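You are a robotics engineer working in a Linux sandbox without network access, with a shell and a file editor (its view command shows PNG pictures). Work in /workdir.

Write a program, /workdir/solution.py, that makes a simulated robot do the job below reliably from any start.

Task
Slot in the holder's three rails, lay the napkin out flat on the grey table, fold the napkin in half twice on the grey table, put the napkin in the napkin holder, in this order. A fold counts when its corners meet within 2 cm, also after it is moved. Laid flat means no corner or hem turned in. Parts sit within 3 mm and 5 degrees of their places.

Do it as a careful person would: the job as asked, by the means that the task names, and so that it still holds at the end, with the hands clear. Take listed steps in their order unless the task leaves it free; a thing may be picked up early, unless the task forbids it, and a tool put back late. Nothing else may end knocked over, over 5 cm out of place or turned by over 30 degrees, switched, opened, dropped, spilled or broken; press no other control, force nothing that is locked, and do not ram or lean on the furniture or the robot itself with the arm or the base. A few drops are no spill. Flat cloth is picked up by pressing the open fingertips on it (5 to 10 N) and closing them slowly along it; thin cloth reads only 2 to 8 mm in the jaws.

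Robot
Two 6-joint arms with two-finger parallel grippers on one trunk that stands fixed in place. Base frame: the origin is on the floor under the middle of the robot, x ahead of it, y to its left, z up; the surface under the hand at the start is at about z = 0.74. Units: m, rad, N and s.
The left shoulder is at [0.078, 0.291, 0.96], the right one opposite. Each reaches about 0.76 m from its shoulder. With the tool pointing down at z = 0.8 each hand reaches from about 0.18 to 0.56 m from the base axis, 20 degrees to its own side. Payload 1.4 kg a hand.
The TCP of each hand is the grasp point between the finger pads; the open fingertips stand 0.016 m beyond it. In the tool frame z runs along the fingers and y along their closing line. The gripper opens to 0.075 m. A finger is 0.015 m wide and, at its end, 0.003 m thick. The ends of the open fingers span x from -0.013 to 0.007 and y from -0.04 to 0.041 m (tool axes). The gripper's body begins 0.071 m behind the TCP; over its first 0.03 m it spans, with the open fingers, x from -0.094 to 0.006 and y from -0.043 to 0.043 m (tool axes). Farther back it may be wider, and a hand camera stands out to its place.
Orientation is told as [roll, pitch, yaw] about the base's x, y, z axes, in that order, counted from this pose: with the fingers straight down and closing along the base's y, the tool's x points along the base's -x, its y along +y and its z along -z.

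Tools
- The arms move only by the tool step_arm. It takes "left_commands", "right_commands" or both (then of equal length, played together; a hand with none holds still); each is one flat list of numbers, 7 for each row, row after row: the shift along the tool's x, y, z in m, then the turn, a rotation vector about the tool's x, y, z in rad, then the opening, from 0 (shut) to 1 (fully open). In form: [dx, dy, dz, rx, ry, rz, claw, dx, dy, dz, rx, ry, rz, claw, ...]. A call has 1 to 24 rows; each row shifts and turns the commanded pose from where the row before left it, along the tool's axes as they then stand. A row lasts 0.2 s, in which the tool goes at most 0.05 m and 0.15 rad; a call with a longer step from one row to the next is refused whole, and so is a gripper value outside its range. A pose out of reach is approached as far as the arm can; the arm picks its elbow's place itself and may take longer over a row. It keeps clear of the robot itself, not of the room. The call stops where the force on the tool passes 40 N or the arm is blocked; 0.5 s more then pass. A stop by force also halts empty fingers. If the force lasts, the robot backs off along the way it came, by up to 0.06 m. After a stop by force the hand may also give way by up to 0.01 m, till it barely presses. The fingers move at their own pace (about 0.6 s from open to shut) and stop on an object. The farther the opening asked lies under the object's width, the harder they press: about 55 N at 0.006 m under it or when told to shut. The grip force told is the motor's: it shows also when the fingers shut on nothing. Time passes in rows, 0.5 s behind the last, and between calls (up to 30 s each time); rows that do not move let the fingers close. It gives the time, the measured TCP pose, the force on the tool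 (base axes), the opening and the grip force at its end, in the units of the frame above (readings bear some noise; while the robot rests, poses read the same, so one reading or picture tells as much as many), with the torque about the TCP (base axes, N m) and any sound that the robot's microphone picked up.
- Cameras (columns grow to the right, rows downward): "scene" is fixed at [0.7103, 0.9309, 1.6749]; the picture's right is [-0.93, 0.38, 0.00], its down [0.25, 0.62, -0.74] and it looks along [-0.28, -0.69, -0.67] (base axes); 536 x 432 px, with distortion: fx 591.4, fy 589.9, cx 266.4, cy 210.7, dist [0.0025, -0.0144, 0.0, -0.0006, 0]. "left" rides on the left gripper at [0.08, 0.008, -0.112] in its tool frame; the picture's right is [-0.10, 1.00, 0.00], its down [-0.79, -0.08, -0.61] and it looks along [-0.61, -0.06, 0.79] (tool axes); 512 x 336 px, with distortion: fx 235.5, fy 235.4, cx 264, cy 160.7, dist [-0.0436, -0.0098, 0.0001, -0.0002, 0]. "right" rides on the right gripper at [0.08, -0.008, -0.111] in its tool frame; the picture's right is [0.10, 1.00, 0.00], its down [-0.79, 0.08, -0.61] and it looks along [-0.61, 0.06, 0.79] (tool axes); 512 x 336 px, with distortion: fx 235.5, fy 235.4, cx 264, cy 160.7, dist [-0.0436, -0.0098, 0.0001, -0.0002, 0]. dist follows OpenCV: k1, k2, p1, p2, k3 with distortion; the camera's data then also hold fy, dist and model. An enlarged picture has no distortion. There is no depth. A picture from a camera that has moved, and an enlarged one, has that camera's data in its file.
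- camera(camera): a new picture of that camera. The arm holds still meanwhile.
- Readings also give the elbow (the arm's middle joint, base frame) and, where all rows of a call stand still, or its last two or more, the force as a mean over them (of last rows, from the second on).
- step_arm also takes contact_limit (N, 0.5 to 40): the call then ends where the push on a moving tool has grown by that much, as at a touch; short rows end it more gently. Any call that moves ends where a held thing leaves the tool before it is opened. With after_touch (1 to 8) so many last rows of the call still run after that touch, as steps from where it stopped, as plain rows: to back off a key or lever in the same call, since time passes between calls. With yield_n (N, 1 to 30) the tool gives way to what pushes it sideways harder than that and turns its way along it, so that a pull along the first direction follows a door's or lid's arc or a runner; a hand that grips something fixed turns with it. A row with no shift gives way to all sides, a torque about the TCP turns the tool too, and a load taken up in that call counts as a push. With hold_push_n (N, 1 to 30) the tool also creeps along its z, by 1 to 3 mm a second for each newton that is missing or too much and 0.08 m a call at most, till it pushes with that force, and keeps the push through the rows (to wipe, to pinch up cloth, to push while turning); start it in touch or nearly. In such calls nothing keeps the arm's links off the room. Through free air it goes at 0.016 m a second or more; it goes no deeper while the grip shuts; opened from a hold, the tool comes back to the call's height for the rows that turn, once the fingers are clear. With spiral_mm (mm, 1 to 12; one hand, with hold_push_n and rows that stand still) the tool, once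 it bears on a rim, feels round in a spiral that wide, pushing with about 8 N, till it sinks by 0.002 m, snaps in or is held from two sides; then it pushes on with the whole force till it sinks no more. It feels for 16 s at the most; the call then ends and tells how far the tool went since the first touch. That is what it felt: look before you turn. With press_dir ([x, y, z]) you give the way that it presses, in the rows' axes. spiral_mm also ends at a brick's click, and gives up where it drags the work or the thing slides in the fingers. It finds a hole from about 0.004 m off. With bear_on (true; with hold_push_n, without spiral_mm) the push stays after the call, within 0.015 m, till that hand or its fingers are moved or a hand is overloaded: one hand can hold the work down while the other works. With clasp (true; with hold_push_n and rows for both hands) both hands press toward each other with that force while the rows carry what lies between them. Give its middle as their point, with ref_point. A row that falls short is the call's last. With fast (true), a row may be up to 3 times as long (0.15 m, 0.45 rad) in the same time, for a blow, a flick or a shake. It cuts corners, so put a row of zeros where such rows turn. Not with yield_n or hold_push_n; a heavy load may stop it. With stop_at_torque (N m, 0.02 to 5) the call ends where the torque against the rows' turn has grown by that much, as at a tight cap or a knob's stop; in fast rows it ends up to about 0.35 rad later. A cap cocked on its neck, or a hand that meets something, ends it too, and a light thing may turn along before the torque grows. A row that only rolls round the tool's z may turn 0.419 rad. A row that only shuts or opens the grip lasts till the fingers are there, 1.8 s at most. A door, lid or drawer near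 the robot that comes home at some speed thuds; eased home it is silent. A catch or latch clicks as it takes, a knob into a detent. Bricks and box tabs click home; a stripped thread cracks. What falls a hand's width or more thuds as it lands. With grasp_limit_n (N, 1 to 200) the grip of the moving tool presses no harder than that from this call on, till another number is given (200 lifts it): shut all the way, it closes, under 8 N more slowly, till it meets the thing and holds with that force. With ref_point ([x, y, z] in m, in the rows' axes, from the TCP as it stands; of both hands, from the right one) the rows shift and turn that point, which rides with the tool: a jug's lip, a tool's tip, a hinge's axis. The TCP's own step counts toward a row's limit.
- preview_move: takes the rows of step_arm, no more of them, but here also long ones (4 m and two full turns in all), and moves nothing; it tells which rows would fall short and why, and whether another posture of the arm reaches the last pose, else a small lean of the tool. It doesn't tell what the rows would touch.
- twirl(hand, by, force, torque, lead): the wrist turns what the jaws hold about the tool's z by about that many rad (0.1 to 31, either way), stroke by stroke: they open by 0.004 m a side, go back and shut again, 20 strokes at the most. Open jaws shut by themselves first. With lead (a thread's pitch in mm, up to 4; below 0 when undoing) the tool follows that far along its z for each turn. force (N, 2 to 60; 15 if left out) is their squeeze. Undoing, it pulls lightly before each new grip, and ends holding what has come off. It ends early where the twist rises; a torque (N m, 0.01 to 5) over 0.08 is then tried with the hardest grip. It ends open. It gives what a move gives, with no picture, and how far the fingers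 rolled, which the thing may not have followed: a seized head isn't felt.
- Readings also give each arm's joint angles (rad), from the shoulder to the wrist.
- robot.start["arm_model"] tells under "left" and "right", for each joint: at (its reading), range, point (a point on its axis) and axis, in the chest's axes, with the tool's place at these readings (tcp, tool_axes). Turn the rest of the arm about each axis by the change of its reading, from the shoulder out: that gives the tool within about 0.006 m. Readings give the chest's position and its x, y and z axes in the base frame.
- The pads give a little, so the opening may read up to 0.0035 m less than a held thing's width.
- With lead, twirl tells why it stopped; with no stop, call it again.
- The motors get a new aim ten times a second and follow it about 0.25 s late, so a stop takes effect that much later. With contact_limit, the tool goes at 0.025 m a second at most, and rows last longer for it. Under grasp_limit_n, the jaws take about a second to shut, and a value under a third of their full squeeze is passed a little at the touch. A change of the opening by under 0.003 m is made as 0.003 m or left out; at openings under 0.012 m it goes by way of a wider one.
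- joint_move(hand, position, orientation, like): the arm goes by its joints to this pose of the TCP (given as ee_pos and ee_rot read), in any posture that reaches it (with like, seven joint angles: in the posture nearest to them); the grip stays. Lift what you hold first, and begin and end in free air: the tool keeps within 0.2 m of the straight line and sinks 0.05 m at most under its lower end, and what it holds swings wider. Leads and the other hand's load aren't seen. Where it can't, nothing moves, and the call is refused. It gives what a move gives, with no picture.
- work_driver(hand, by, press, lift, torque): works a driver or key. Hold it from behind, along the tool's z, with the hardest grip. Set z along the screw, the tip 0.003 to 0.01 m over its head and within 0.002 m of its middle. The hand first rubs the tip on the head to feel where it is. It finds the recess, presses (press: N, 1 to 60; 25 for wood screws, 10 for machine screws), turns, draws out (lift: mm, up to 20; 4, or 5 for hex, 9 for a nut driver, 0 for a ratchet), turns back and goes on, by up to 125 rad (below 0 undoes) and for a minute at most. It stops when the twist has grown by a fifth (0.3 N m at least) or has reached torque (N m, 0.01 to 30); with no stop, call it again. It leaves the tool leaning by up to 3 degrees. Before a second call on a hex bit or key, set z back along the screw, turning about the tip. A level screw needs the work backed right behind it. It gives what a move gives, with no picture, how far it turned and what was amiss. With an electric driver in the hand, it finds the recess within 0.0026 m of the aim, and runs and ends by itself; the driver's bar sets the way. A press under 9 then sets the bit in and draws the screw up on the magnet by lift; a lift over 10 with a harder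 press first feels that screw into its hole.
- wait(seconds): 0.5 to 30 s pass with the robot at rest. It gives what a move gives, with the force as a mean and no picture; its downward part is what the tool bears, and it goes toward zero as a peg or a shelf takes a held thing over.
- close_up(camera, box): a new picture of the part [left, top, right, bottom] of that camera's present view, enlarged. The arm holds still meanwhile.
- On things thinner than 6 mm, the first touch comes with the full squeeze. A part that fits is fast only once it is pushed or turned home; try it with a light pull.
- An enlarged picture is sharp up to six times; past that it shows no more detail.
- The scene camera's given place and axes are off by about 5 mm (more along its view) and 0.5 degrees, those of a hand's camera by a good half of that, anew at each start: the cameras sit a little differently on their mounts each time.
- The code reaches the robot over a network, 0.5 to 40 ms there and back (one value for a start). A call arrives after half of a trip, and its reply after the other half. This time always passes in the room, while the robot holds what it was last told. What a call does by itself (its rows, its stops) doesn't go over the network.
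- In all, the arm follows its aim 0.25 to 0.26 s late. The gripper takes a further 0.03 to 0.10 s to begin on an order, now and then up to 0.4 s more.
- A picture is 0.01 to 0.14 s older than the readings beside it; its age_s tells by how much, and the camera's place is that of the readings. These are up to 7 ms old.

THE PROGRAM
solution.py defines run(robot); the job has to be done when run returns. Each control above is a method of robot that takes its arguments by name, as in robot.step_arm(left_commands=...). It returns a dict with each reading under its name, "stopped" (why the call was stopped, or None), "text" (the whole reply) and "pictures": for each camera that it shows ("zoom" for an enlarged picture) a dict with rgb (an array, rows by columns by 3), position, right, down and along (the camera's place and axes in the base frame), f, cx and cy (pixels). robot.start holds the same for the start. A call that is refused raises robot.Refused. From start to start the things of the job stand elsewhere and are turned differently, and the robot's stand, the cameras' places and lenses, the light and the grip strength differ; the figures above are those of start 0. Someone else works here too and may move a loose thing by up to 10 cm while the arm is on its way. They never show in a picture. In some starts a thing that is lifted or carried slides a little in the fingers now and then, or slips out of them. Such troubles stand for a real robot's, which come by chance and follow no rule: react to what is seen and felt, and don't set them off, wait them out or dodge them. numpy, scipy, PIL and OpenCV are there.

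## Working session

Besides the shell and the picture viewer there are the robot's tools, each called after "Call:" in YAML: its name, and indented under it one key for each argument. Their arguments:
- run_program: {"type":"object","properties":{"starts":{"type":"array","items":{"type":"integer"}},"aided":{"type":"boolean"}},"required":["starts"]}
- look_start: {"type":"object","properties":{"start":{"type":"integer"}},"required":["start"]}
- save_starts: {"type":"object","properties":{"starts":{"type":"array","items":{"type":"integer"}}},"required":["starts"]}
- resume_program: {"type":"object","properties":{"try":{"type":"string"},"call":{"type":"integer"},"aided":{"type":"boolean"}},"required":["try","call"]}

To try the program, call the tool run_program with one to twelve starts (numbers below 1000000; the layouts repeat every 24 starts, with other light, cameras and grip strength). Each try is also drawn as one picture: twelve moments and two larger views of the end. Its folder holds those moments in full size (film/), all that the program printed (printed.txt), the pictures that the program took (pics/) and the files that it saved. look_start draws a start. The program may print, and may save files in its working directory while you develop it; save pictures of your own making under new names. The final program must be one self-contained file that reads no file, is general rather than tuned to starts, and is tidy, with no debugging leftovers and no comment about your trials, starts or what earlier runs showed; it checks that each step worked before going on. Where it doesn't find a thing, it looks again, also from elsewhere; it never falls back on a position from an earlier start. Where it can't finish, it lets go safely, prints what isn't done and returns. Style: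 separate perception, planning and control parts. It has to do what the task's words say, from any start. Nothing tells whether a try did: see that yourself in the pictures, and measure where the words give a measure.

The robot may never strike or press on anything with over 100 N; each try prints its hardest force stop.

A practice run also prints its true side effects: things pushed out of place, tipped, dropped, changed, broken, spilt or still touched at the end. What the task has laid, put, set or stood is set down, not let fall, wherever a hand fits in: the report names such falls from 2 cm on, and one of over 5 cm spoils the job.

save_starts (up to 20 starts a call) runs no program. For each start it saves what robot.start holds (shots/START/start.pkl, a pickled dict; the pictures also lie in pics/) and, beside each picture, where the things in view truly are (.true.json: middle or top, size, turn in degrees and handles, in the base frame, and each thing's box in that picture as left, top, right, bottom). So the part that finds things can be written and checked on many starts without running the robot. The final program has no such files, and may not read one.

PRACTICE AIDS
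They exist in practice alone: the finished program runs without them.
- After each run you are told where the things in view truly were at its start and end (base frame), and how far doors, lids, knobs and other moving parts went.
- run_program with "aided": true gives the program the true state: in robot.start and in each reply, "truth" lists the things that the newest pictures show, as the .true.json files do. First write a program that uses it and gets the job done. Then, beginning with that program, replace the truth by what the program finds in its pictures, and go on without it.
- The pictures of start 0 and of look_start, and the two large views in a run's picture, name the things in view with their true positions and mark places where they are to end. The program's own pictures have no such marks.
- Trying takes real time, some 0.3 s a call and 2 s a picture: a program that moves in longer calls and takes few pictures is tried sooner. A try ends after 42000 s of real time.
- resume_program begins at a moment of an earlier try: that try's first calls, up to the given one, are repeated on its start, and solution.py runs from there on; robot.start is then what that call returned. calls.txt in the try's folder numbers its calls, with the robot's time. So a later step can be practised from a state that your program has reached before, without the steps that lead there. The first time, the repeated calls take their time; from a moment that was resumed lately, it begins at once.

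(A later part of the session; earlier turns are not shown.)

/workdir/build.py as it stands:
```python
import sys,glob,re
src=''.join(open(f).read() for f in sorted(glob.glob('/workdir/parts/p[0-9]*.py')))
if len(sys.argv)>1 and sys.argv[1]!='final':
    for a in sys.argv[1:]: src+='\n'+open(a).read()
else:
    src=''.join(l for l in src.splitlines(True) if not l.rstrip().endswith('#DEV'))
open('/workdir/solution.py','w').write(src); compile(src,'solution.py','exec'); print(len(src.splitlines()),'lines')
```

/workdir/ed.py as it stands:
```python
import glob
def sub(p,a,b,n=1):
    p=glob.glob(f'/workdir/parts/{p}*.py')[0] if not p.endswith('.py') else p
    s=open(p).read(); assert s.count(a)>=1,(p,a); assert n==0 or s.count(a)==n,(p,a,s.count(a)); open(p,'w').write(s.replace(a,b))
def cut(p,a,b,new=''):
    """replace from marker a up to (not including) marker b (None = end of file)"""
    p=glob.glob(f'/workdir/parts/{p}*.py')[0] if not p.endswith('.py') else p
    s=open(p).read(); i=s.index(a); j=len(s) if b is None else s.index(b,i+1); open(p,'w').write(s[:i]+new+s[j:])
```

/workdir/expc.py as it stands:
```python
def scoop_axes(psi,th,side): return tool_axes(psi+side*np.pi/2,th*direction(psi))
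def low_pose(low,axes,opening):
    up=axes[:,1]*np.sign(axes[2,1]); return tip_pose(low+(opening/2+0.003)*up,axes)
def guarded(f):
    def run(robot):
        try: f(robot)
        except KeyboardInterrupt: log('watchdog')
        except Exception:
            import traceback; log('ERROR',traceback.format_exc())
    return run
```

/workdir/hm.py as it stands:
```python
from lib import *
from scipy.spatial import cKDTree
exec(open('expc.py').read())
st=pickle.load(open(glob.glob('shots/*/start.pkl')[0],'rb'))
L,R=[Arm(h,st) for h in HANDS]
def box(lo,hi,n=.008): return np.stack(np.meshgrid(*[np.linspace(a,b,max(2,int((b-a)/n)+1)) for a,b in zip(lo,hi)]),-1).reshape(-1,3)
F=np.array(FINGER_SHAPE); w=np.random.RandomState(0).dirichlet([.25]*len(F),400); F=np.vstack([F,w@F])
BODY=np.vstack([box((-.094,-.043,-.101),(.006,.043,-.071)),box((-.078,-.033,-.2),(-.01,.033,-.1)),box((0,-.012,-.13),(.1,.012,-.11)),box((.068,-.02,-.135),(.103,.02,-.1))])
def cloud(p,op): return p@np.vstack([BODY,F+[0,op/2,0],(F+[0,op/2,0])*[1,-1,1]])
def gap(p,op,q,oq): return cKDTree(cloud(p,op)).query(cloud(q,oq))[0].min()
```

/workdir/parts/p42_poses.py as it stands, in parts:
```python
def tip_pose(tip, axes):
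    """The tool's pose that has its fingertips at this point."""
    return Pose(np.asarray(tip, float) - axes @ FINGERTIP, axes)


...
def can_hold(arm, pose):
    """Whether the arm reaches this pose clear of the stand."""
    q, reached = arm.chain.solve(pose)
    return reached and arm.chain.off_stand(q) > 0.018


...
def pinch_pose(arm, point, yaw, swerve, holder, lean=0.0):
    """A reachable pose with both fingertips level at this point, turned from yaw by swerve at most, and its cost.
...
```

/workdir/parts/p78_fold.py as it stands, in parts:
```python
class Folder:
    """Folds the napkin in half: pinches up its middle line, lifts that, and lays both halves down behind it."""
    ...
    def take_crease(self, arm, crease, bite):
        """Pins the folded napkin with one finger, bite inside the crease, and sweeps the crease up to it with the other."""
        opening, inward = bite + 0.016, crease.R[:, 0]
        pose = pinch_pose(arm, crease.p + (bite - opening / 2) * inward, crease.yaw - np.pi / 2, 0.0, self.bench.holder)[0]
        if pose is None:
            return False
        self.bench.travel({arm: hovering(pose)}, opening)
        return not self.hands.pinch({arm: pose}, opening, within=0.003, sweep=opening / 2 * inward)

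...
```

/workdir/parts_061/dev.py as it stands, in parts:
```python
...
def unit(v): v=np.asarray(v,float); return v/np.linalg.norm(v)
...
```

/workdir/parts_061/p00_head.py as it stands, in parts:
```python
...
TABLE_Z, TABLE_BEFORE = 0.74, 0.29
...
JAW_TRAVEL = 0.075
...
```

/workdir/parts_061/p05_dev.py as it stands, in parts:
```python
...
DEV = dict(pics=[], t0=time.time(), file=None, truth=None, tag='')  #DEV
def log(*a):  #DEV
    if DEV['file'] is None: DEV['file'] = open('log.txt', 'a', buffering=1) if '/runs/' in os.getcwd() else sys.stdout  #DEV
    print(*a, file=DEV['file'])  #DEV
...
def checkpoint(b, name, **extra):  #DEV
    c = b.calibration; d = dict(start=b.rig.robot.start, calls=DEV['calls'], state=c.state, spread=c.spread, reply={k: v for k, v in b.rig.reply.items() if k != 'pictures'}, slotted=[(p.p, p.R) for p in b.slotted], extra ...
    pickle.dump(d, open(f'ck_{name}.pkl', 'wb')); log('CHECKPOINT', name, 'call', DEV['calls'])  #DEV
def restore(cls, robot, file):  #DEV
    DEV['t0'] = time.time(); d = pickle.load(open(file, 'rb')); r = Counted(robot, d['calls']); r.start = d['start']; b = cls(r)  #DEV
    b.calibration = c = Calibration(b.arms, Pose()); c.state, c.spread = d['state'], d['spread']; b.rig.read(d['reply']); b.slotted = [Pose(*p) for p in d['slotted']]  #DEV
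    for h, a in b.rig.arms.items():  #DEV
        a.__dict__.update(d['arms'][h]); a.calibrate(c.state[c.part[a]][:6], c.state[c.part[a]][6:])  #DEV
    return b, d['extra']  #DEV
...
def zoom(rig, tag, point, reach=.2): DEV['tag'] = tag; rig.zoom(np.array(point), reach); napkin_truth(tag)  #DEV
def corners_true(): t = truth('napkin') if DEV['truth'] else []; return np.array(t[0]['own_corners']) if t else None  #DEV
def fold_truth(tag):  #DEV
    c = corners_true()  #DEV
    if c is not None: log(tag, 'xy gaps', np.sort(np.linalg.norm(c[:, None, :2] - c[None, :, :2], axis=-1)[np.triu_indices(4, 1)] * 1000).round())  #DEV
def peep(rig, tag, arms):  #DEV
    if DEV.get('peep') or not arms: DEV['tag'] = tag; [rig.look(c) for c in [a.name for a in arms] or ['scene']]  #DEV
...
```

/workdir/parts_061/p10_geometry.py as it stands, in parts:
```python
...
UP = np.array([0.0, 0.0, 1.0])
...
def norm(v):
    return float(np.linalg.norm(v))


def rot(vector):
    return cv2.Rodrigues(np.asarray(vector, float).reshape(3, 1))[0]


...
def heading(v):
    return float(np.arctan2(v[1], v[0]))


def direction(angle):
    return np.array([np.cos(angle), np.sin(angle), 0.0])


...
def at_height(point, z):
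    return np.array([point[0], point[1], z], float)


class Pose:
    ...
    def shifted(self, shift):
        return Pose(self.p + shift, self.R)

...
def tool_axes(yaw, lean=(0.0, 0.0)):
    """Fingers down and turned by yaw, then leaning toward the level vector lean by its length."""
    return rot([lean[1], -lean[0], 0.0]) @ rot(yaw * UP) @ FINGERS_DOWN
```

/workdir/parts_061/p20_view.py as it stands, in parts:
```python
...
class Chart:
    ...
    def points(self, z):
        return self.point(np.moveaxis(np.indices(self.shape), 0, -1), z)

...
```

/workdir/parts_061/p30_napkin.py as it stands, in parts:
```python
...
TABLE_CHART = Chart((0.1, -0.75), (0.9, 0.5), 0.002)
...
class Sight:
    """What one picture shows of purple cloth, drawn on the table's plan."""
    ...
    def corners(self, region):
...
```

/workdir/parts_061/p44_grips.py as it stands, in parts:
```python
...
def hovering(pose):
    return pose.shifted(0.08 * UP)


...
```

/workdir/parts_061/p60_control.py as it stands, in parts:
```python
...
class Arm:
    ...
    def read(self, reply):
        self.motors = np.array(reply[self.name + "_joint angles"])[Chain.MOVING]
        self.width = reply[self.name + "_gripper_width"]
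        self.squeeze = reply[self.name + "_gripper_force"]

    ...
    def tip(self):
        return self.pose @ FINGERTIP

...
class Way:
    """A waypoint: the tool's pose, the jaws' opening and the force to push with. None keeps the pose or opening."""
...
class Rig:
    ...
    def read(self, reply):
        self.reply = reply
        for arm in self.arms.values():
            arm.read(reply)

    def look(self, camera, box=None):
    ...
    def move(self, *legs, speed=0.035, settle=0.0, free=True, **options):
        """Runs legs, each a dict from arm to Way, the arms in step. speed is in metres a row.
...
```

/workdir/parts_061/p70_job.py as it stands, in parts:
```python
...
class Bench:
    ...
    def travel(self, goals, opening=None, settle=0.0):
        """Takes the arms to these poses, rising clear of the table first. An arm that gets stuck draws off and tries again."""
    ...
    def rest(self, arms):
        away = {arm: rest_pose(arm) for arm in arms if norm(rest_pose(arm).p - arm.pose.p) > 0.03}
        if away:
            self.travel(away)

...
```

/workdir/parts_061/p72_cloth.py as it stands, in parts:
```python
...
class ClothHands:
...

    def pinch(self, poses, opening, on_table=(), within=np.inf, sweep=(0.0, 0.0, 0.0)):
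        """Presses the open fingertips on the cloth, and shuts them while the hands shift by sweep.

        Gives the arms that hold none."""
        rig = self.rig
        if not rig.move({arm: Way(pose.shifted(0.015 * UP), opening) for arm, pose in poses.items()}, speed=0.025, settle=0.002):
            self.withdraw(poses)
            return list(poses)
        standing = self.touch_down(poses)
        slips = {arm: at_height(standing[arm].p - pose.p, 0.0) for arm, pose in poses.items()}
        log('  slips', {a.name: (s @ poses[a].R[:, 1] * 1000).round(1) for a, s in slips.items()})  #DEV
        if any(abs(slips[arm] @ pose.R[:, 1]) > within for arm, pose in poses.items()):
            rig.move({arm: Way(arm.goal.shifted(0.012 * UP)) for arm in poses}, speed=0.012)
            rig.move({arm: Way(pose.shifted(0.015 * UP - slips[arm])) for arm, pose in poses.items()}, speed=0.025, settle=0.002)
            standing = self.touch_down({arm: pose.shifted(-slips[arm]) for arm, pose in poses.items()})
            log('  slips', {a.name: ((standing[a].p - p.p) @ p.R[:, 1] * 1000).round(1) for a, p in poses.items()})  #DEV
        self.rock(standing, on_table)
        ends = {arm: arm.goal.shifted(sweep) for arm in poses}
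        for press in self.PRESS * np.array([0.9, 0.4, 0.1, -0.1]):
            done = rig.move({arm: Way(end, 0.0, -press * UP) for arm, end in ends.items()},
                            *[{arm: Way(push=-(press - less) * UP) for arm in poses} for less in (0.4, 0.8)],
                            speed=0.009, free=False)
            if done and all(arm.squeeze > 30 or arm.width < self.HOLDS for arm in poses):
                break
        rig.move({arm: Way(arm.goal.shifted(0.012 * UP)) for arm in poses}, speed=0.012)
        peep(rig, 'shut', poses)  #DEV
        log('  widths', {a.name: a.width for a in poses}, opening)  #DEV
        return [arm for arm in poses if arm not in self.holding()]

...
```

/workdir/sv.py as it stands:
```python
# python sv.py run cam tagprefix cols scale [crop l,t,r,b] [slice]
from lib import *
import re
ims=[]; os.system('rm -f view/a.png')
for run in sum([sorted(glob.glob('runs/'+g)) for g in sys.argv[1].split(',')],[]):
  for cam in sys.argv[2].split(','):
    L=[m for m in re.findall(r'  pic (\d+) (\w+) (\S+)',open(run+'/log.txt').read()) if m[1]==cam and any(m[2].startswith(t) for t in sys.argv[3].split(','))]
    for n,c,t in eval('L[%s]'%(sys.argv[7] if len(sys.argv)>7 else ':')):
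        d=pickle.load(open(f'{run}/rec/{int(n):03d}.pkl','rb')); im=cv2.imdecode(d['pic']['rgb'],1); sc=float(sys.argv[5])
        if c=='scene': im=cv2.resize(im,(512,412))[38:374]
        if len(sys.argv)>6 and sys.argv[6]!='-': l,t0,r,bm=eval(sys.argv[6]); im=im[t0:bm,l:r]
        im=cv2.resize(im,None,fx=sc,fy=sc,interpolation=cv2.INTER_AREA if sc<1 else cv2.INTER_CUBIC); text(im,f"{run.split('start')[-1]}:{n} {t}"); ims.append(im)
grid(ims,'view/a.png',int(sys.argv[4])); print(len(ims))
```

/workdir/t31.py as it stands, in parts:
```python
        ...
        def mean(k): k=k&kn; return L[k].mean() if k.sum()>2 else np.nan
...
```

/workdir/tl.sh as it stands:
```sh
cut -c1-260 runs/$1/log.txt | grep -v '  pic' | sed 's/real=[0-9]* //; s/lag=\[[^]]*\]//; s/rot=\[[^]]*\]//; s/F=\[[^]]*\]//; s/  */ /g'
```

Call:
resume_program:
  try: "064_start114"
  call: 272
  aided: true

```text
start 114: the program ran to its end; ended at 440 s after 60 calls; force stops 0; side effects: none; picture: runs/071_start114/film.png
truly, at the start (base frame, m): rhinestone rail middle [0.264, 0.147, 0.752], turned 85.0 degrees; rhinestone rail middle [0.327, 0.24, 0.752], turned 79.0 degrees; rhinestone rail middle [0.381, 0.214, 0.752], turned -87.0 degrees; napkin middle [0.458, -0.144, 0.755], its own corners [[0.508, -0.11, 0.741], [0.546, -0.179, 0.751], [0.445, -0.303, 0.741], [0.383, -0.041, 0.741]], 37% lying open; grey table top [0.595, -0.07, 0.74], turned -90.0 degrees; napkin holder top [0.54, 0.205, 0.748], turned -90.0 degrees; napkin holder middle [0.54, 0.205, 0.766], turned -90.0 degrees; little drawer middle [0.344, 0.455, 0.755], turned -90.0 degrees; little drawer middle [0.499, 0.415, 0.755], turned -90.0 degrees; little drawer middle [0.344, 0.58,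 0.755], turned -90.0 degrees; chest top middle [0.505, 0.558, 0.755], turned -90.0 degrees
truly, at the end (base frame, m): rhinestone rail middle [0.539, 0.091, 0.76], turned -180.0 degrees; rhinestone rail middle [0.538, 0.321, 0.76], turned -180.0 degrees; rhinestone rail middle [0.654, 0.206, 0.76], turned -90.0 degrees; napkin middle [0.453, -0.129, 0.744], its own corners [[0.573, -0.119, 0.741], [0.548, -0.108, 0.741], [0.556, -0.117, 0.741], [0.573, -0.117, 0.741]], 28% lying open; grey table top [0.595, -0.07, 0.74], turned -90.0 degrees; napkin holder top [0.54, 0.206, 0.748], turned -90.0 degrees; little drawer middle [0.344, 0.455, 0.755], turned -90.0 degrees; little drawer middle [0.344, 0.58, 0.755], turned -90.0 degrees; little drawer middle [0.499, 0.415, 0.755], turned -90.0 degrees; red tape gun middle [0.449, -0.576, 0.769], turned 10.0 degrees; chest top middle [0.505, 0.558, 0.755], turned -90.0 degrees; napkin holder middle [0.54, 0.206, 0.766], turned -90.0 degrees; brown carton left bottom flap middle [0.358, -0.765, 0.748], turned to 0.0 degrees (shut 90.0, open 0.0); chest base middle [0.495, 0.73, 0.812], turned -90.0 degrees; brown carton left wall middle [0.445, -0.765, 0.748], turned to 2.0 degrees (shut 90.0, open 0.0); brown carton front bottom flap middle [0.354, -0.79, 0.742], turned to 0.0 degrees (shut 90.0, open 0.0)
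truly, parts that move: brown carton left bottom flap turns from 90 (shut) to 0 (open) degrees: 0 at the start, 0 to 0 on the way, 0 at the end; brown carton left wall turns from 90 (shut) to 0 (open) degrees: 2 at the start, 2 to 2 on the way, 2 at the end; brown carton front bottom flap turns from 90 (shut) to 0 (open) degrees: 0 at the start, 0 to 0 on the way, 0 at the end
```

```bash
cd /workdir && sh tl.sh 071_start114 | grep -v NAPKIN | tail -52; python sv.py '071*' scene ready,in,half,aside,shut,top,mid,land,open,done,end 4 0.8
```

```text
 t=391.9 r n=7 tip=[ 299.9 -120.9 740.9] miss=[-0.5 -0.8 -0.3] w=0.0502 gf=0.1 
 pressed right [0.5 0.8 0.3] tilt 0.1
 t=394.0 r n=8 tip=[ 312.2 -113.7 740.9] miss=[9.5 6.8 0. ] w=0.0017 gf=48.6 
 t=395.2 r n=3 tip=[ 322.1 -106. 754.1] miss=[-0.4 -0.9 -1.1] w=0.0017 gf=49.0 
 widths {'right': 0.0017} 0.052
 t=399.1 r n=17 tip=[337.9 -81.3 826.2] miss=[-1.5 2.3 3.8] w=0.0017 gf=48.7 
 t=400.1 r n=1 tip=[336.4 -78.4 831.4] miss=[ 0. -0.5 -1.4] w=0.0017 gf=49.1 
 t=404.0 l n=17 tip=[334.1 1.9 830.7] miss=[ 1.5 -2.1 2.8] w=0.0749 gf=0.0 
 t=405.3 l n=4 tip=[307.5 -42.8 783.6] miss=[-0.2 1.2 -0.2] w=0.0749 gf=0.1 
w ready 0.0749 0.0017 [[-36, -3, 7], [300, -5, 1], [315, -9, 2], [-21, 2, 2], [-25, -91, 44], [18, -104, 93]]
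 t=407.6 l n=8 tip=[368.9 -85.4 788. ] miss=[ 0.3 1.5 -4.6] w=0.0749 gf=0.0 
 t=408.3 l n=1 tip=[368.6 -83.9 780. ] miss=[0.6 0. 3.4] w=0.0749 gf=0.0 
 t=409.0 l n=1 tip=[369.5 -82.8 780.6] miss=[-0.3 -1.1 2.8] w=0.0749 gf=0.1 
 t=409.8 l n=1 tip=[369.1 -81.2 781.9] miss=[ 0.1 -2.6 1.6] w=0.0749 gf=0.1 
w in 0.0749 0.0017 [[-36, -3, 7], [300, -5, 1], [315, -9, 2], [-22, 1, 3], [47, -88, 42], [20, -104, 93]]
CHECKPOINT in call 294
 t=411.8 l n=6 tip=[379.9 -74.1 784.3] miss=[ 0.9 -0.7 -0.2] w=0.0749 gf=0.0 
 t=411.8 r n=6 tip=[ 315.5 -105.2 806.4] miss=[3.9 1.5 3.6] w=0.0017 gf=48.6 
w half 0.0749 0.0017 [[-35, -8, 13], [300, -5, 1], [312, -8, 2], [-23, -6, 10], [52, -76, 45], [16, -138, 67]]
 t=414.9 l n=12 tip=[388.4 -56.2 783.9] miss=[ 0.9 0.9 -1.9] w=0.0749 gf=0.1 
 t=414.9 r n=12 tip=[ 313.8 -109.7 781.9] miss=[ 2.3 1. -1.9] w=0.0017 gf=48.3 
w aside 0.0749 0.0017 [[-14, 2, 41], [300, -5, 1], [312, -8, 2], [-6, 3, 35], [49, -55, 44], [17, -143, 42]]
 t=417.6 l n=10 tip=[376.9 -40.1 753.4] miss=[ 3.9 1.7 -0.6] w=0.002 gf=34.7 
w shut 0.002 0.0017 [[-15, -2, 44], [300, -5, 1], [312, -9, 2], [-8, 0, 39], [30, -49, 14], [17, -143, 42]]
CHECKPOINT scooped call 306
 t=422.7 l n=21 tip=[350.9 -22.6 874.8] miss=[ 0.6 -0.3 0.2] w=0.002 gf=34.1 
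 t=422.7 r n=21 tip=[299.1 -86.4 879.7] miss=[-1.9 -2.1 -4.7] w=0.002 gf=48.6 
w top 0.002 0.002 [[-20, 2, 181], [199, -1, 1], [212, -4, 2], [-19, 2, 173], [-1, -50, 136], [-8, -131, 140]]
CHECKPOINT top call 310
F 0.20556219078310112 0.0004181943427210063
 t=426.4 l n=15 tip=[454.9 -96.3 816.9] miss=[-0.3 3.4 -6.9] w=0.002 gf=34.6 
 t=426.4 r n=15 tip=[ 404.3 -158.1 810.7] miss=[-4. -0.3 -0.7] w=0.0017 gf=48.2 
w mid 0.002 0.0017 [[121, -2, 125], [200, -1, 1], [212, -4, 2], [121, 0, 117], [126, -51, 77], [119, -131, 71]]
 t=428.7 l n=7 tip=[ 491.7 -120.8 757.8] miss=[-0. 2.6 0.2] w=0.002 gf=34.5 
 t=428.7 r n=7 tip=[ 440.4 -183.2 758.4] miss=[-3. -0.6 -0.4] w=0.0017 gf=48.5 
 t=429.6 l n=1 tip=[ 488.9 -119.5 759.7] miss=[ 2.8 1.3 -1.7] w=0.002 gf=35.0 
 t=429.6 r n=1 tip=[ 437.7 -183.5 758.3] miss=[-0.4 -0.4 -0.3] w=0.0017 gf=48.3 
 t=430.4 l n=1 tip=[ 489.4 -118.1 757.5] miss=[ 2.3 -0.1 0.5] w=0.002 gf=35.0 
 t=431.1 l n=1 tip=[ 490.7 -118.7 760. ] miss=[ 1. 0.4 -2. ] w=0.002 gf=35.0 
w land 0.002 0.0017 [[153, 3, 65], [211, -11, 1], [222, -14, 1], [153, 3, 56], [169, -49, 22], [161, -133, 19]]
 t=432.2 l n=2 tip=[ 492.5 -117.9 755.6] miss=[ 0.9 -1.5 3.4] w=0.0201 gf=0.1 
 t=432.2 r n=2 tip=[ 438.3 -183. 761. ] miss=[ 0.7 -1.9 -2. ] w=0.0198 gf=0.1 
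w open 0.0201 0.0198 [[159, -10, 70], [211, -9, 1], [223, -13, 1], [160, -10, 64], [170, -48, 17], [162, -132, 21]]
 t=433.9 l n=5 tip=[ 545.5 -125.6 775. ] miss=[ -5. 4.3 -11. ] w=0.0201 gf=0.1 
 t=433.9 r n=5 tip=[ 458.5 -227.4 765.5] miss=[-0.5 -0.8 -1.5] w=0.0198 gf=0.0 
 t=435.7 l n=5 tip=[558.5 -96.5 828.9] miss=[-1. -0. -4.9] w=0.0201 gf=0.0 
 t=435.7 r n=5 tip=[ 441.8 -252.1 825.2] miss=[-0.8 -0.9 -1.2] w=0.0198 gf=0.0 
w done 0.0201 0.0198 [[237, -3, 1], [210, -8, 1], [222, -11, 1], [236, -2, 1], [211, 7, 88], [204, -187, 86]]
 t=440.0 l n=18 tip=[287.3 418.6 940.5] miss=[ 2.7 1.4 -0.5] w=0.0201 gf=0.0 
 t=440.0 r n=18 tip=[ 288.9 -418.8 942. ] miss=[ 1.1 -1.2 -2. ] w=0.0198 gf=0.0 
FOLD2 xy gaps [ 2. 12. 17. 17. 27. 27.]
CHECKPOINT quarter call 332
11
```

View /workdir/view/a.png

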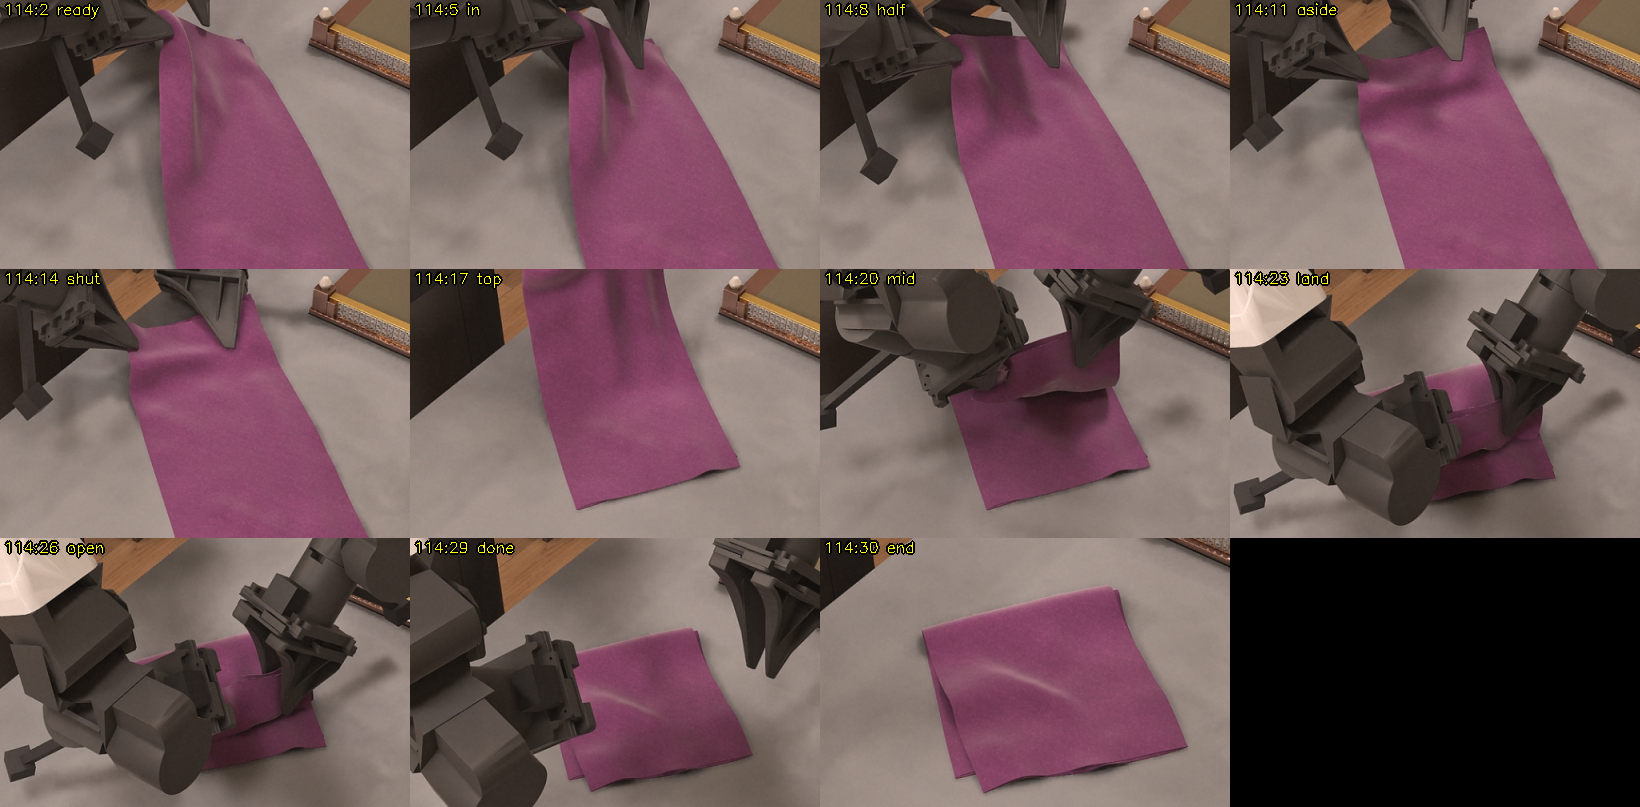

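```bash
cd /workdir && cp exp.py exp_turn.py
python - <<'E'
import glob,re,numpy as np
for f in sorted(glob.glob('runs/0[2-6]*/log.txt')):
    L=open(f).read().splitlines()
    for i,l in enumerate(L):
        if l.startswith('FOLD1'):
            j=max(k for k in range(i) if L[k].startswith('FOLD {')) if any(x.startswith('FOLD {') for x in L[:i]) else None
            n=[x for x in L[:i] if x.startswith('NAPKIN')][-1]
            c=np.array(eval(re.search(r'(\[\[.*\]\])',n).group(1)))[:,:2].astype(float)
            d=[np.linalg.norm(c[k]-c[(k+1)%4]) for k in range(4)]; k=int(np.argmin(d))
            u=(c[(k+2)%4]+c[(k+3)%4]-c[k]-c[(k+1)%4]); u/=np.linalg.norm(u); v=np.array([-u[1],u[0]])
            g1=c[k]-c[(k+1)%4]; g2=c[(k+3)%4]-c[(k+2)%4]
            sl=[re.sub(r'np.float64|[\(\)\']','',x) for x in L[j:i] if 'slips' in x][-1:] if j else ''
            print(f.split('/')[1],'along %3.0f %3.0f across %3.0f %3.0f'%(g1@u,g2@u,g1@v,g2@v),sl)
E
```

```text
039_start92 along   2   4 across   3   1 ['  slips {left: 0.9, right: -0.0}']
044_start1038 along   2   1 across  -4 -34 ['  slips {left: -0.2, right: 0.8}']
044_start79 along   3  -4 across  -1  -7 ['  slips {left: -1.7, right: -0.9}']
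050_start100 along -14 -15 across  -3  22 ['  slips {left: 0.3, right: 2.3}']
050_start100 along -16 -21 across  16  65 ['  slips {left: -1.1, right: 1.5}']
050_start101 along   4   5 across   3   1 ['  slips {left: 0.9, right: 0.2}']
050_start104 along   3   2 across   2   5 ['  slips {left: 0.3, right: -0.3}']
050_start105 along   4   1 across  -0  -7 ['  slips {left: -0.3, right: -2.7}']
050_start110 along  15  16 across   4 -23 ['  slips {left: -1.0, right: -1.3}']
061_start114 along   2   5 across   1   2 ['  slips {left: -1.6, right: 0.3}']
061_start116 along   0  -4 across   4  -2 ['  slips {left: -1.8, right: 2.2}']
061_start117 along -12  -4 across -23 -119 ['  slips {left: -0.7, right: -0.7}']
061_start118 along  -1  -5 across   6 -13 ['  slips {left: -0.7, right: 1.9}']
061_start122 along  -8  -7 across  -3 -23 ['  slips {left: 1.5, right: 2.2}']
061_start123 along   2   4 across  -2  -3 ['  slips {left: 1.9, right: 1.2}']
064_start114 along  15  18 across  -3  16 ['  slips {left: 0.5, right: 0.7}']
```

```bash
cd /workdir && cat > t47.py <<'E'
from hm import *
for a,y in ((L,.005),(L,-.09),(R,-.26),(R,-.36)):
  print(a.name,y)
  for x,z in ((.56,.1),(.58,.31),(.5,.22),(.45,.15),(.37,.1),(.34,.015),(.28,.015),(.245,.015)):
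    row=[]
    for lam,t in ((.5,0),(.8,0),(1.05,0),(.5,.4),(.8,.4),(1.05,.4),(1.05,.8)):
        s=''
        for ph in np.arange(-2,7)*np.pi/6:
            p=tip_pose([x,y,.74+z],rot([0,-t,0])@tool_axes(-a.side*ph,(0,-a.side*lam)))
            low=cloud(p,0)[:len(BODY),2].min()<.745
            s+=('_' if low else '#') if can_hold(a,p) else '.'
        row.append(s)
    print('  %.2f %.3f'%(x,z),' '.join(row))
E
python t47.py; grep NAPKIN runs/061_start114/log.txt | head -8; cat exp_full.py
```

```text
left 0.005
  0.56 0.100 ......... #....##.. #######.. #######.. #######.. #######.. #######..
  0.58 0.310 ......... ......... ......... ......... ......#.. #....##.. #######..
  0.50 0.220 #.....#.. #######.. #######.. #######.. #######.. #######.. #######..
  0.45 0.150 #######.. #######.. ########. #######.. #######.. #######.. #######..
  0.37 0.100 ########. ########. ########. ########. ########. ########. #######..
  0.34 0.015 ########. _#######. __##___#. ########. ########. _##____#. ____.....
  0.28 0.015 ########. _#.#####. __.#___#. #...##... ....##... ...___... .........
  0.24 0.015 ##..##... _...##... _...__... ......... ......... ...__.... .........
left -0.09
  0.56 0.100 ......... ......##. #....###. ###.###.. #######.. ########. #######..
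  0.58 0.310 ......... ......... ......... ......... ......... ......##. #######..
  0.50 0.220 ......... #.....##. ########. ########. ########. ########. #######..
  0.45 0.150 ###..###. ########. ########. ########. ########. ########. #######..
  0.37 0.100 ########. ########. ########. ########. ########. ########. #######..
  0.34 0.015 ########. _#######. ._##___#. ########. ########. _##____#. _____....
  0.28 0.015 ########. .#.#####. ._.#___## #...##... ....##... ...___... .........
  0.24 0.015 .#..##... ....##... ....__... ......... ......... ...__.... .........
right -0.26
  0.56 0.100 .....#... .....#... ......... ######... ######... #####.... #####....
  0.58 0.310 ......... ......... ......... ......... ......... ......... ...###...
  0.50 0.220 ......... ......... ......... ######... ######... #####.... #####....
  0.45 0.150 ######... ######... ##.##.... ######... ######... #####.... #####....
  0.37 0.100 ######... ######... #####.... ######... ######... #####.... #####...#
  0.34 0.015 ######... _#####... __##_.... ######... ######... _##__.... ____...._
  0.28 0.015 ######... _#.###... __.#_.... #...##... ....#.... ..._..... ..__.....
  0.24 0.015 ##..##... _...#.... _..._.... ......... ......... ..._..... .........
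right -0.36
  0.56 0.100 ......... ......... ......... ######... ..###.... ......... ..##....#
  0.58 0.310 ......... ......... ......... ......... ......... ......... .........
  0.50 0.220 ......... ......... ......... ######... ....#.... ......... ........#
  0.45 0.150 ######... ......... ......... ######... #####.... ........# ####....#
  0.37 0.100 ######... #####.... ......... #####.... #####.... ####....# ###....##
  0.34 0.015 #####.... _####.... __##_.... #####.... #####.... _##_...._ ___....__
  0.28 0.015 #####.... _#.##.... __.#....# #...#.... ......... ..._..... .._......
  0.24 0.015 ##..#.... _...#.... _........ ......... ......... ......... .........
NAPKIN check1 open 0.37 top 0.793 [[508, -110, 741], [546, -179, 751], [445, -303, 741], [383, -41, 741]] sides [143.  79. 160. 269.]
NAPKIN z-hang open 0.13 top 1.104 [[572, 66, 908], [614, -248, 847], [572, -295, 1067], [575, 32, 1046]] sides [142. 323. 229. 328.]
NAPKIN check1 open 0.77 top 0.769 [[482, 82, 760], [544, -237, 741], [253, -277, 741], [275, 28, 741]] sides [215. 326. 294. 306.]
NAPKIN z-hang open 0.08 top 1.093 [[596, 38, 1053], [599, -276, 1054], [591, -286, 811], [556, 37, 809]] sides [247. 314. 243. 325.]
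NAPKIN check1 open 0.79 top 0.766 [[297, 55, 744], [330, -273, 742], [514, -314, 741], [549, 19, 741]] sides [255. 330. 189. 335.]
NAPKIN z-hang open 0.07 top 1.082 [[265, 33, 793], [276, -298, 794], [293, -295, 1053], [289, 43, 1044]] sides [252. 331. 260. 338.]
NAPKIN check1 open 0.99 top 0.748 [[267, 48, 741], [256, -288, 741], [590, -295, 741], [601, 30, 742]] sides [334. 336. 334. 325.]
NAPKIN z-pinched open 0.9 top 0.77 [[282, 47, 741], [274, -288, 741], [566, -298, 741], [579, 35, 742]] sides [297. 335. 292. 333.]
def run(robot):
    DEV['limit']=1800; DEV['truth']=robot.start.get('truth'); b=Bench(Counted(robot)); k=start_number()
    def judge(b,sheet,layers):
        DEV['peep']=False; t=truth('napkin')
        if not t: return False
        c=corners_true(); sides=np.linalg.norm(c-np.roll(c,1,0),axis=1); gaps=np.sort(np.linalg.norm(c[:,None]-c[None],axis=-1)[np.triu_indices(4,1)])
        if layers>1:
            DEV['tag']=f'surveyL{layers:.0f}'; b.survey(sheet.frame.p)
            return gaps[1]<.025 if layers==2 else gaps[-1]<.035
        return t[0]['lies_open']>=.96 and sides.min()>.317
    DEV['judge']=judge
    try:
        b.find_holder(); checkpoint(b,'cal'); RailFitter(b).fit_all(); checkpoint(b,'rails')
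        for _ in range(3):
            f=Folder(b); q=f.fold_twice(Spreader(b).lay_flat())
            if q is not None: log('DONE',f.put_in_holder(q)); break
    except KeyboardInterrupt: log('watchdog')
    except Halt as e: log('HALT',e)
    except Exception:
        import traceback; log('ERROR',traceback.format_exc())
```

```bash
cd /workdir && cat parts/p30* parts/p32*; sed -n 1,182p parts/p20* | grep -n 'def \|class \|"""'
```

```text
# =============================================================================
# Perception: the napkin
# =============================================================================

TABLE_CHART = Chart((0.1, -0.75), (0.9, 0.5), 0.002)


class Corner:
    """A tip of the napkin's outline. flaw is small where it looks like one of its own corners, lying flat."""

    def __init__(self, point, inward, hems, flaw):
        self.point, self.inward, self.hems, self.flaw = point, inward, hems, flaw


class Sight:
    """What one picture shows of purple cloth, drawn on the table's plan."""

    def __init__(self, view, z=TABLE_Z + 0.001):
        self.view, self.z = view, z
        points = TABLE_CHART.points(z)
        pixels = view.project(points)
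        ahead = (points - view.pose.p) @ view.pose.R[:, 2] > 0.6 * np.linalg.norm(points - view.pose.p, axis=-1)
        self.known = ahead & view.shows(pixels, 2) & (view.sample(view.fingers, pixels) == 0)
        self.distance = np.where(self.known, np.linalg.norm(points - view.pose.p, axis=-1), np.inf)
        self.purple = view.sample(view.purple, pixels) * self.known
        self.light = view.sample(view.light, pixels)
        strong = self.purple[self.purple > 0.18]
        self.level = 0.5 * np.median(strong) if strong.size else 0.18
        cloth = cv2.morphologyEx((self.purple > self.level).astype(np.uint8), cv2.MORPH_OPEN, np.ones((2, 2), np.uint8))
        self.cloth = ndimage.binary_fill_holes(cloth)

    def outline(self, region):
        """Points 1.5 mm apart round the cloth that lies in the region, and which of them are truly seen."""
        labels = ndimage.label(self.cloth)[0]
        counts = np.bincount(labels[region & self.cloth], minlength=1)
        if counts.max() < 100:
            return np.zeros((0, 3)), np.zeros(0, bool)
        piece = labels == counts.argmax()
        near = ndimage.binary_dilation(piece, iterations=2)
        shade = np.where(ndimage.binary_erosion(piece), 2 * self.level, self.purple * near).astype(np.float32)
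        fine = cv2.resize(shade, None, fx=3, fy=3, interpolation=cv2.INTER_LINEAR) > self.level
        ring = max(cv2.findContours(fine.astype(np.uint8), cv2.RETR_EXTERNAL, cv2.CHAIN_APPROX_NONE)[0], key=len)
        ring = ndimage.gaussian_filter1d((ring[:, 0, ::-1] - 1) / 3, 2, axis=0, mode="wrap")
        if cv2.contourArea(ring.astype(np.float32), True) < 0:
            ring = ring[::-1]
        run = np.r_[0, np.cumsum(np.linalg.norm(np.diff(ring, axis=0), axis=1))] * TABLE_CHART.cell
        ring = np.stack([np.interp(np.arange(0, run[-1], 0.0015), run, ring[:, i]) for i in (0, 1)], axis=1)
        seen = ndimage.binary_erosion(self.known, iterations=2)[tuple(np.round(ring).astype(int).T)]
        return TABLE_CHART.point(ring, self.z), seen

    def corners(self, region):
        points, seen = self.outline(region)
        if len(points) < 60:
            return []
        back, on = np.roll(points, 13, axis=0) - points, np.roll(points, -13, axis=0) - points
        angles = np.arctan2(np.cross(on, back)[:, 2], (on * back).sum(axis=1)) % (2 * np.pi)
        tips = (angles == ndimage.minimum_filter1d(angles, 17, mode="wrap")) & (angles < np.radians(152))
        return [self.corner_at(points, i) for i in np.flatnonzero(tips)
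                if seen.take(np.arange(i - 12, i + 13), mode="wrap").all()]

    def corner_at(self, points, index):
        """Fits the two hems that meet at this point of the outline."""
        hems, wobble = [], 0.0
        for sign in (1, -1):
            hem = points.take(index + sign * np.arange(3, 19), axis=0, mode="wrap")
            _, spread, axes = np.linalg.svd(hem - hem.mean(axis=0))
            hems.append((hem.mean(axis=0), axes[0] * np.sign(axes[0] @ (hem[-1] - hem[0]))))
            wobble += spread[1] / 4
        (first, one), (second, two) = hems
        angle, inward = np.arccos(np.clip(one @ two, -1, 1)), unit(one + two)
        meet = first + one * np.linalg.lstsq(np.c_[one, -two], second - first, rcond=None)[0][0]
        blunt = norm(meet - points[index])
        point = meet if blunt < 0.005 else points[index]
        wedge = np.array([point + a * one + b * two for a in np.linspace(0.005, 0.03, 7) for b in np.linspace(0.005, 0.03, 7)])
        shading = ndimage.map_coordinates(self.light, TABLE_CHART.index(wedge).T, order=1).std()
        flaws = np.array([(angle - np.pi / 2) / 0.2, wobble / 0.001, blunt / 0.003, shading / 0.06])
        corner = Corner(point, inward, (one, two), norm(flaws))
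        corner.flaws = flaws  #DEV
        return corner


def find_tip(sight, near, toward):
    """The point of the cloth's outline near this place that lies farthest in a direction. None if none shows."""
    points, seen = sight.outline(np.linalg.norm(TABLE_CHART.points(TABLE_Z) - near, axis=-1) < 0.07)
    points = points[seen & (np.linalg.norm(points - near, axis=1) < 0.07)]
    return at_height(points[(points @ toward).argmax()], TABLE_Z) if len(points) > 20 else None


class Napkin:
    """The napkin as several pictures show it together. found is False if none does."""

    def __init__(self, sights, keep_out=None):
        self.sights = sights
        nearest = np.argmin([sight.distance for sight in sights], axis=0)
        known = np.any([sight.known for sight in sights], axis=0)
        cloth = np.take_along_axis(np.array([sight.cloth for sight in sights]), nearest[None], axis=0)[0]
        labels = ndimage.label(cloth if keep_out is None else cloth & ~keep_out)[0]
        counts = np.bincount(labels[labels > 0], minlength=1)
        self.found = counts.max() * TABLE_CHART.cell ** 2 > 0.004
        if not self.found:
            return
        self.mask = ndimage.binary_fill_holes(labels == counts.argmax())
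        self.points = TABLE_CHART.point(np.argwhere(self.mask), TABLE_Z)
        self.centre, self.area = self.points.mean(axis=0), len(self.points) * TABLE_CHART.cell ** 2
        self.unseen = TABLE_CHART.point(np.argwhere(ndimage.binary_dilation(self.mask, iterations=6) & ~known & ~self.mask),
                                        TABLE_Z)
        self.corners = []
        for corner in sorted((c for sight in sights for c in sight.corners(self.mask)), key=lambda c: c.flaw):
            if all(norm(corner.point - other.point) > 0.025 for other in self.corners):
                self.corners.append(corner)

    def spots(self, toward):
        """Places where both open fingers stand well on the cloth, those ahead of its middle in this direction first."""
        depth = ndimage.distance_transform_edt(self.mask)[self.mask] * TABLE_CHART.cell
        inside = self.points[depth >= min(0.04, depth.max())]
        front = ((inside - self.centre) @ toward).max()
        return [inside[np.linalg.norm(inside - self.centre - part * front * toward, axis=1).argmin()] for part in (1.0, 0.7, 0.4, 0.0)]


class Sheet:
    """The napkin lying as a rectangle: frame is its middle, half its half sizes."""

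    RIM = np.array([point for s in np.linspace(-1, 1, 12, endpoint=False) for point in ((s, -1), (1, s), (-s, 1), (-1, -s))])

    def __init__(self, frame, half):
        self.frame, self.half = frame, np.array(half, float)

    @classmethod
    def around(cls, napkin, half):
        """The rectangle of these half sizes, the longer one first, that covers the napkin best."""
        box = cv2.boxPoints(cv2.minAreaRect(napkin.points[:, :2].astype(np.float32)))
        longer = max(box[1] - box[0], box[2] - box[1], key=norm)
        period = np.pi / 2 if half[0] == half[1] else np.pi
        return cls(flat_pose(at_height(box.mean(axis=0), TABLE_Z), wrap(heading(longer), period)), half)

    def at(self, u, v):
        """The point at these parts of the half sizes."""
        return self.frame @ [u * self.half[0], v * self.half[1], 0.0]

    def outline_in(self, sight):
        local = self.frame.inverse() @ TABLE_CHART.points(TABLE_Z)
        points, seen = sight.outline((np.abs(local[..., :2]) < self.half + 0.02).all(axis=-1))
        return points[seen]

    def fitted(self, points, give=0.004):
        """The rectangle that fits outline points best. Its half sizes may give by about so much."""
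        sheet = self
        for scale in (0.02, 0.01, 0.005, 0.003, 0.003):
            local = (sheet.frame.inverse() @ points)[:, :2]
            axis = (np.abs(local) - sheet.half).argmax(axis=1)
            normal = np.eye(2)[axis] * np.sign(local)
            errors = (local * normal).sum(axis=1) - sheet.half[axis]
            slopes = np.c_[normal, local[:, 0] * normal[:, 1] - local[:, 1] * normal[:, 0], np.abs(normal)]
            weights = 1 / (1 + (errors / scale) ** 2) / 0.01 ** 2
            firm = 1 / np.square([0.03, 0.03, 0.3, give, give])
            step = np.linalg.solve(slopes.T @ (weights[:, None] * slopes) + np.diag(firm),
                                   slopes.T @ (weights * errors) + firm * np.r_[0, 0, 0, self.half - sheet.half])
            sheet = Sheet(sheet.frame @ flat_pose([step[0], step[1], 0.0], step[2]), sheet.half + step[3:])
        return sheet

    def faults(self, sight, points):
        """How far the cloth's outline strays from each point of the rim; nan where the picture doesn't show."""
        rim = np.array([self.at(u, v) for u, v in self.RIM])
        shown = ndimage.map_coordinates(ndimage.binary_erosion(sight.known, iterations=6), TABLE_CHART.index(rim).T, order=0)
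        if len(points) == 0:
            return np.full(len(rim), np.nan)
        gaps = np.linalg.norm(rim[:, None, :2] - points[None, :, :2], axis=-1).min(axis=1)
        return np.where(shown, gaps, np.nan)


def measure_sheet(sight, half, keep_out):
    """The cloth in a picture as a rectangle of about these half sizes, and its rim's faults. None if there is none."""
    napkin = Napkin([sight], keep_out)
    guess = Sheet.around(napkin, half) if napkin.found else None
    points = [] if guess is None else guess.outline_in(sight)
    if len(points) < 150:
        return None
    sheet = guess.fitted(points)
    return sheet, sheet.faults(sight, points)
7:class View:
8:    """A picture with its camera model. grey is the table's colour in that camera."""
10:    def __init__(self, picture, grey=None):
27:    def mark_fingers(self, tool, width):
28:        """Marks what the gripper that carries the camera hides."""
38:    def mark_balls(self, balls):
39:        """Marks what balls, rows of x, y, z and radius, may hide."""
47:    def table_colour(self, red, blue):
48:        """The commonest colour where the table in front of the robot must lie."""
62:    def placed(self, pose):
63:        """The same picture, taken to be seen from another camera pose."""
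68:    def project(self, points):
78:    def rays(self, pixels):
86:    def on_level(self, pixels, z):
90:    def shows(self, pixels, margin=1):
93:    def sample(self, image, pixels):
94:        """Values of an image of this view at the pixels; 0 outside."""
101:    def purple(self):
105:    def gold(self):
109:    def brass(self):
110:        """High on a rail's top, whether that shows gold or glares white."""
114:    def glitter(self):
118:    def copper(self):
122:class Chart:
123:    """A level grid over the table: rows along x, columns along y."""
125:    def __init__(self, low, high, cell):
129:    def points(self, z):
132:    def point(self, index, z):
136:    def index(self, points):
139:    def draw(self, view, image, z):
143:def find_steps(view, image, points, along, toward, reach, least):
144:    """Looks across model edges for the image's rise in the direction toward.
146:    Gives the pixels found, the edges' normals in the picture, and which of them count."""
163:def fit_edges(view, frame, points, found, normal, guess, slack, pivot, scale):
164:    """Moves a frame so that its points fall on the edges found.
167:    Gives the frame, the errors in pixels and the fit's covariance for errors of one pixel."""
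168:    def pose_of(v):
171:    def misfit(v):
```

```bash
cd /workdir && python - <<'E'
from ed import *
sub('p72','within=np.inf, sweep=(0.0, 0.0, 0.0)):','within=np.inf, sweeps=None):')
sub('p72','while the hands shift by sweep.','while the hands shift by their sweeps.')
sub('p72','arm.goal.shifted(sweep) for arm in poses}','arm.goal.shifted(sweeps[arm] if sweeps else 0.0) for arm in poses}')
sub('p78','sweep=opening / 2 * inward','sweeps={arm: opening / 2 * inward}')
E
cat > exp.py <<'E'
@guarded
def run(robot):
    b,extra=restore(Bench,robot,'/workdir/runs/061_start114/ck_flat_238.pkl'); DEV['limit']=900
    f=Folder(b); h=f.hands; rig=b.rig; L,R=rig.left,rig.right; X,Y=direction(0),direction(np.pi/2)
    def shot(tag,at,arms=(L,R)): DEV['peep']=True; peep(rig,tag,arms); DEV['peep']=False; zoom(rig,tag,at,.18); log('w',tag,L.width,R.width,[(c*1000).round().astype(int).tolist() for c in [L.tip,R.tip]])
    mid=np.array([.43,-.125,.74]); op=.052; d=.022; bite=.032
    def take():
        zoom(rig,'pre',mid); c=corners_true(); c=c[np.argsort(-c[:,0])[:2]]; c=c[np.argsort(-c[:,1])]; c[:,2]=TABLE_Z
        n=unit(c[1]-c[0]); u=np.cross(n,UP); P={}; S={}
        for a,q in zip((L,R),c): S[a]=a.side*n*op/2; P[a]=pinch_pose(a,q+d*u+(bite-op/2)*a.side*n,heading(-u),0,b.holder)[0]
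        b.travel({a:hovering(p) for a,p in P.items()},JAW_TRAVEL)
        for a,q in zip((L,R),c):
            DEV['tag']='hover'; s=Sight(rig.look(a.name)); k=min(s.corners(np.linalg.norm(TABLE_CHART.points(TABLE_Z)-q,axis=-1)<.06),key=lambda k:norm(k.point-q))
            log('corner',a.name,(k.point-q)*1000,k.flaw,np.arccos(-P[a].R[2,2])); P[a]=P[a].shifted(at_height(k.point-q,0))
        h.pinch(P,op,within=.003,sweeps=S); shot('pinched',mid+.1*X)
        return norm(L.tip-R.tip)
    def leg(x,z,span,lam,t,ph=np.pi/2,y=-.125): return {a:Way(tip_pose([x,y+a.side*span/2,TABLE_Z+z],rot(-t*Y)@tool_axes(-a.side*ph,(0,-a.side*lam)))) for a in (L,R)}
    def release(x,z,span):
        rig.move({a:Way(opening=.012) for a in (L,R)},leg(x-.001,z,span,.55,-.3),speed=.012,free=False); shot('open',mid-.1*X)
        rig.move(leg(x-.025,z,span+.04,.55,-.3),leg(x-.035,z+.005,span+.09,.55,-.3),speed=.012,free=False); shot('out',mid-.1*X)
        rig.move(leg(x-.02,.1,span+.1,.3,0),speed=.03); b.rest([L,R]); shot('done',mid,())
    span=take()
    rig.move(leg(.56,.08,span,.4,.4,.9),leg(.57,.2,span+.004,.5,.6),leg(.63,.34,span+.006,.4,.9),speed=.025,free=False); shot('top',mid+[.2,0,.2])
    rig.move(leg(.63,.32,span+.006,.4,.9),leg(.56,.28,span+.006,.5,.6),leg(.42,.14,span+.006,.55,.1),leg(.29,.012,span+.006,.55,-.3),speed=.02,free=False); shot('land',mid-.1*X)
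    release(.29,.012,span+.006); checkpoint(b,'relaid')
    span=take(); c=corners_true(); N=c[np.argsort(c[:,0])[:2]].mean(0); x0=(L.tip[0]+R.tip[0])/2
    rig.move(leg(x0-.02,.06,span,.4,.4,.9),leg(N[0]+.18,.135,span+.004,.55,.2),leg(N[0]+.09,.085,span+.006,.55,0),speed=.02,free=False); shot('mid',mid)
    rig.move(leg(N[0]+d,.014,span+.006,.55,-.3),speed=.012,free=False,settle=.002); shot('land',mid-.1*X)
    release(N[0]+d,.014,span+.006); fold_truth('FOLD1'); checkpoint(b,'half')
E
python build.py expc.py exp.py
```

```text
2503 lines
```

Call:
resume_program:
  try: "061_start114"
  call: 238
  aided: true

```text
start 114: the program ran to its end; ended at 391 s after 78 calls; force stops 0; side effects: none; picture: runs/072_start114/film.png
truly, at the start (base frame, m): rhinestone rail middle [0.264, 0.147, 0.752], turned 85.0 degrees; rhinestone rail middle [0.327, 0.24, 0.752], turned 79.0 degrees; rhinestone rail middle [0.381, 0.214, 0.752], turned -87.0 degrees; napkin middle [0.458, -0.144, 0.755], its own corners [[0.508, -0.11, 0.741], [0.546, -0.179, 0.751], [0.445, -0.303, 0.741], [0.383, -0.041, 0.741]], 37% lying open; grey table top [0.595, -0.07, 0.74], turned -90.0 degrees; napkin holder top [0.54, 0.205, 0.748], turned -90.0 degrees; napkin holder middle [0.54, 0.205, 0.766], turned -90.0 degrees; little drawer middle [0.344, 0.455, 0.755], turned -90.0 degrees; little drawer middle [0.499, 0.415, 0.755], turned -90.0 degrees; little drawer middle [0.344, 0.58, 0.755], turned -90.0 degrees; chest top middle [0.505, 0.558, 0.755], turned -90.0 degrees
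truly, at the end (base frame, m): rhinestone rail middle [0.539, 0.091, 0.76], turned -180.0 degrees; rhinestone rail middle [0.538, 0.321, 0.76], turned -180.0 degrees; rhinestone rail middle [0.654, 0.206, 0.76], turned -90.0 degrees; napkin middle [0.366, -0.17, 0.744], its own corners [[0.554, -0.076, 0.741], [0.336, -0.311, 0.744], [0.284, -0.331, 0.75], [0.3, -0.013, 0.743]], 62% lying open; grey table top [0.595, -0.07, 0.74], turned -90.0 degrees; napkin holder top [0.54, 0.206, 0.748], turned -90.0 degrees; little drawer middle [0.344, 0.455, 0.755], turned -90.0 degrees; little drawer middle [0.344, 0.58, 0.755], turned -90.0 degrees; red tape gun middle [0.449, -0.576, 0.769], turned 10.0 degrees; little drawer middle [0.499, 0.415, 0.755], turned -90.0 degrees; chest top middle [0.505, 0.558, 0.755], turned -90.0 degrees; napkin holder middle [0.54, 0.206, 0.766], turned -90.0 degrees; brown carton left bottom flap middle [0.358, -0.765, 0.748], turned to 0.0 degrees (shut 90.0, open 0.0); chest base middle [0.495, 0.73, 0.812], turned -90.0 degrees; brown carton left wall middle [0.445, -0.765, 0.748], turned to 2.0 degrees (shut 90.0, open 0.0); brown carton front bottom flap middle [0.354, -0.79, 0.742], turned to 0.0 degrees (shut 90.0, open 0.0)
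truly, parts that move: brown carton left bottom flap turns from 90 (shut) to 0 (open) degrees: 0 at the start, 0 to 0 on the way, 0 at the end; brown carton left wall turns from 90 (shut) to 0 (open) degrees: 2 at the start, 2 to 2 on the way, 2 at the end; brown carton front bottom flap turns from 90 (shut) to 0 (open) degrees: 0 at the start, 0 to 0 on the way, 0 at the end
```

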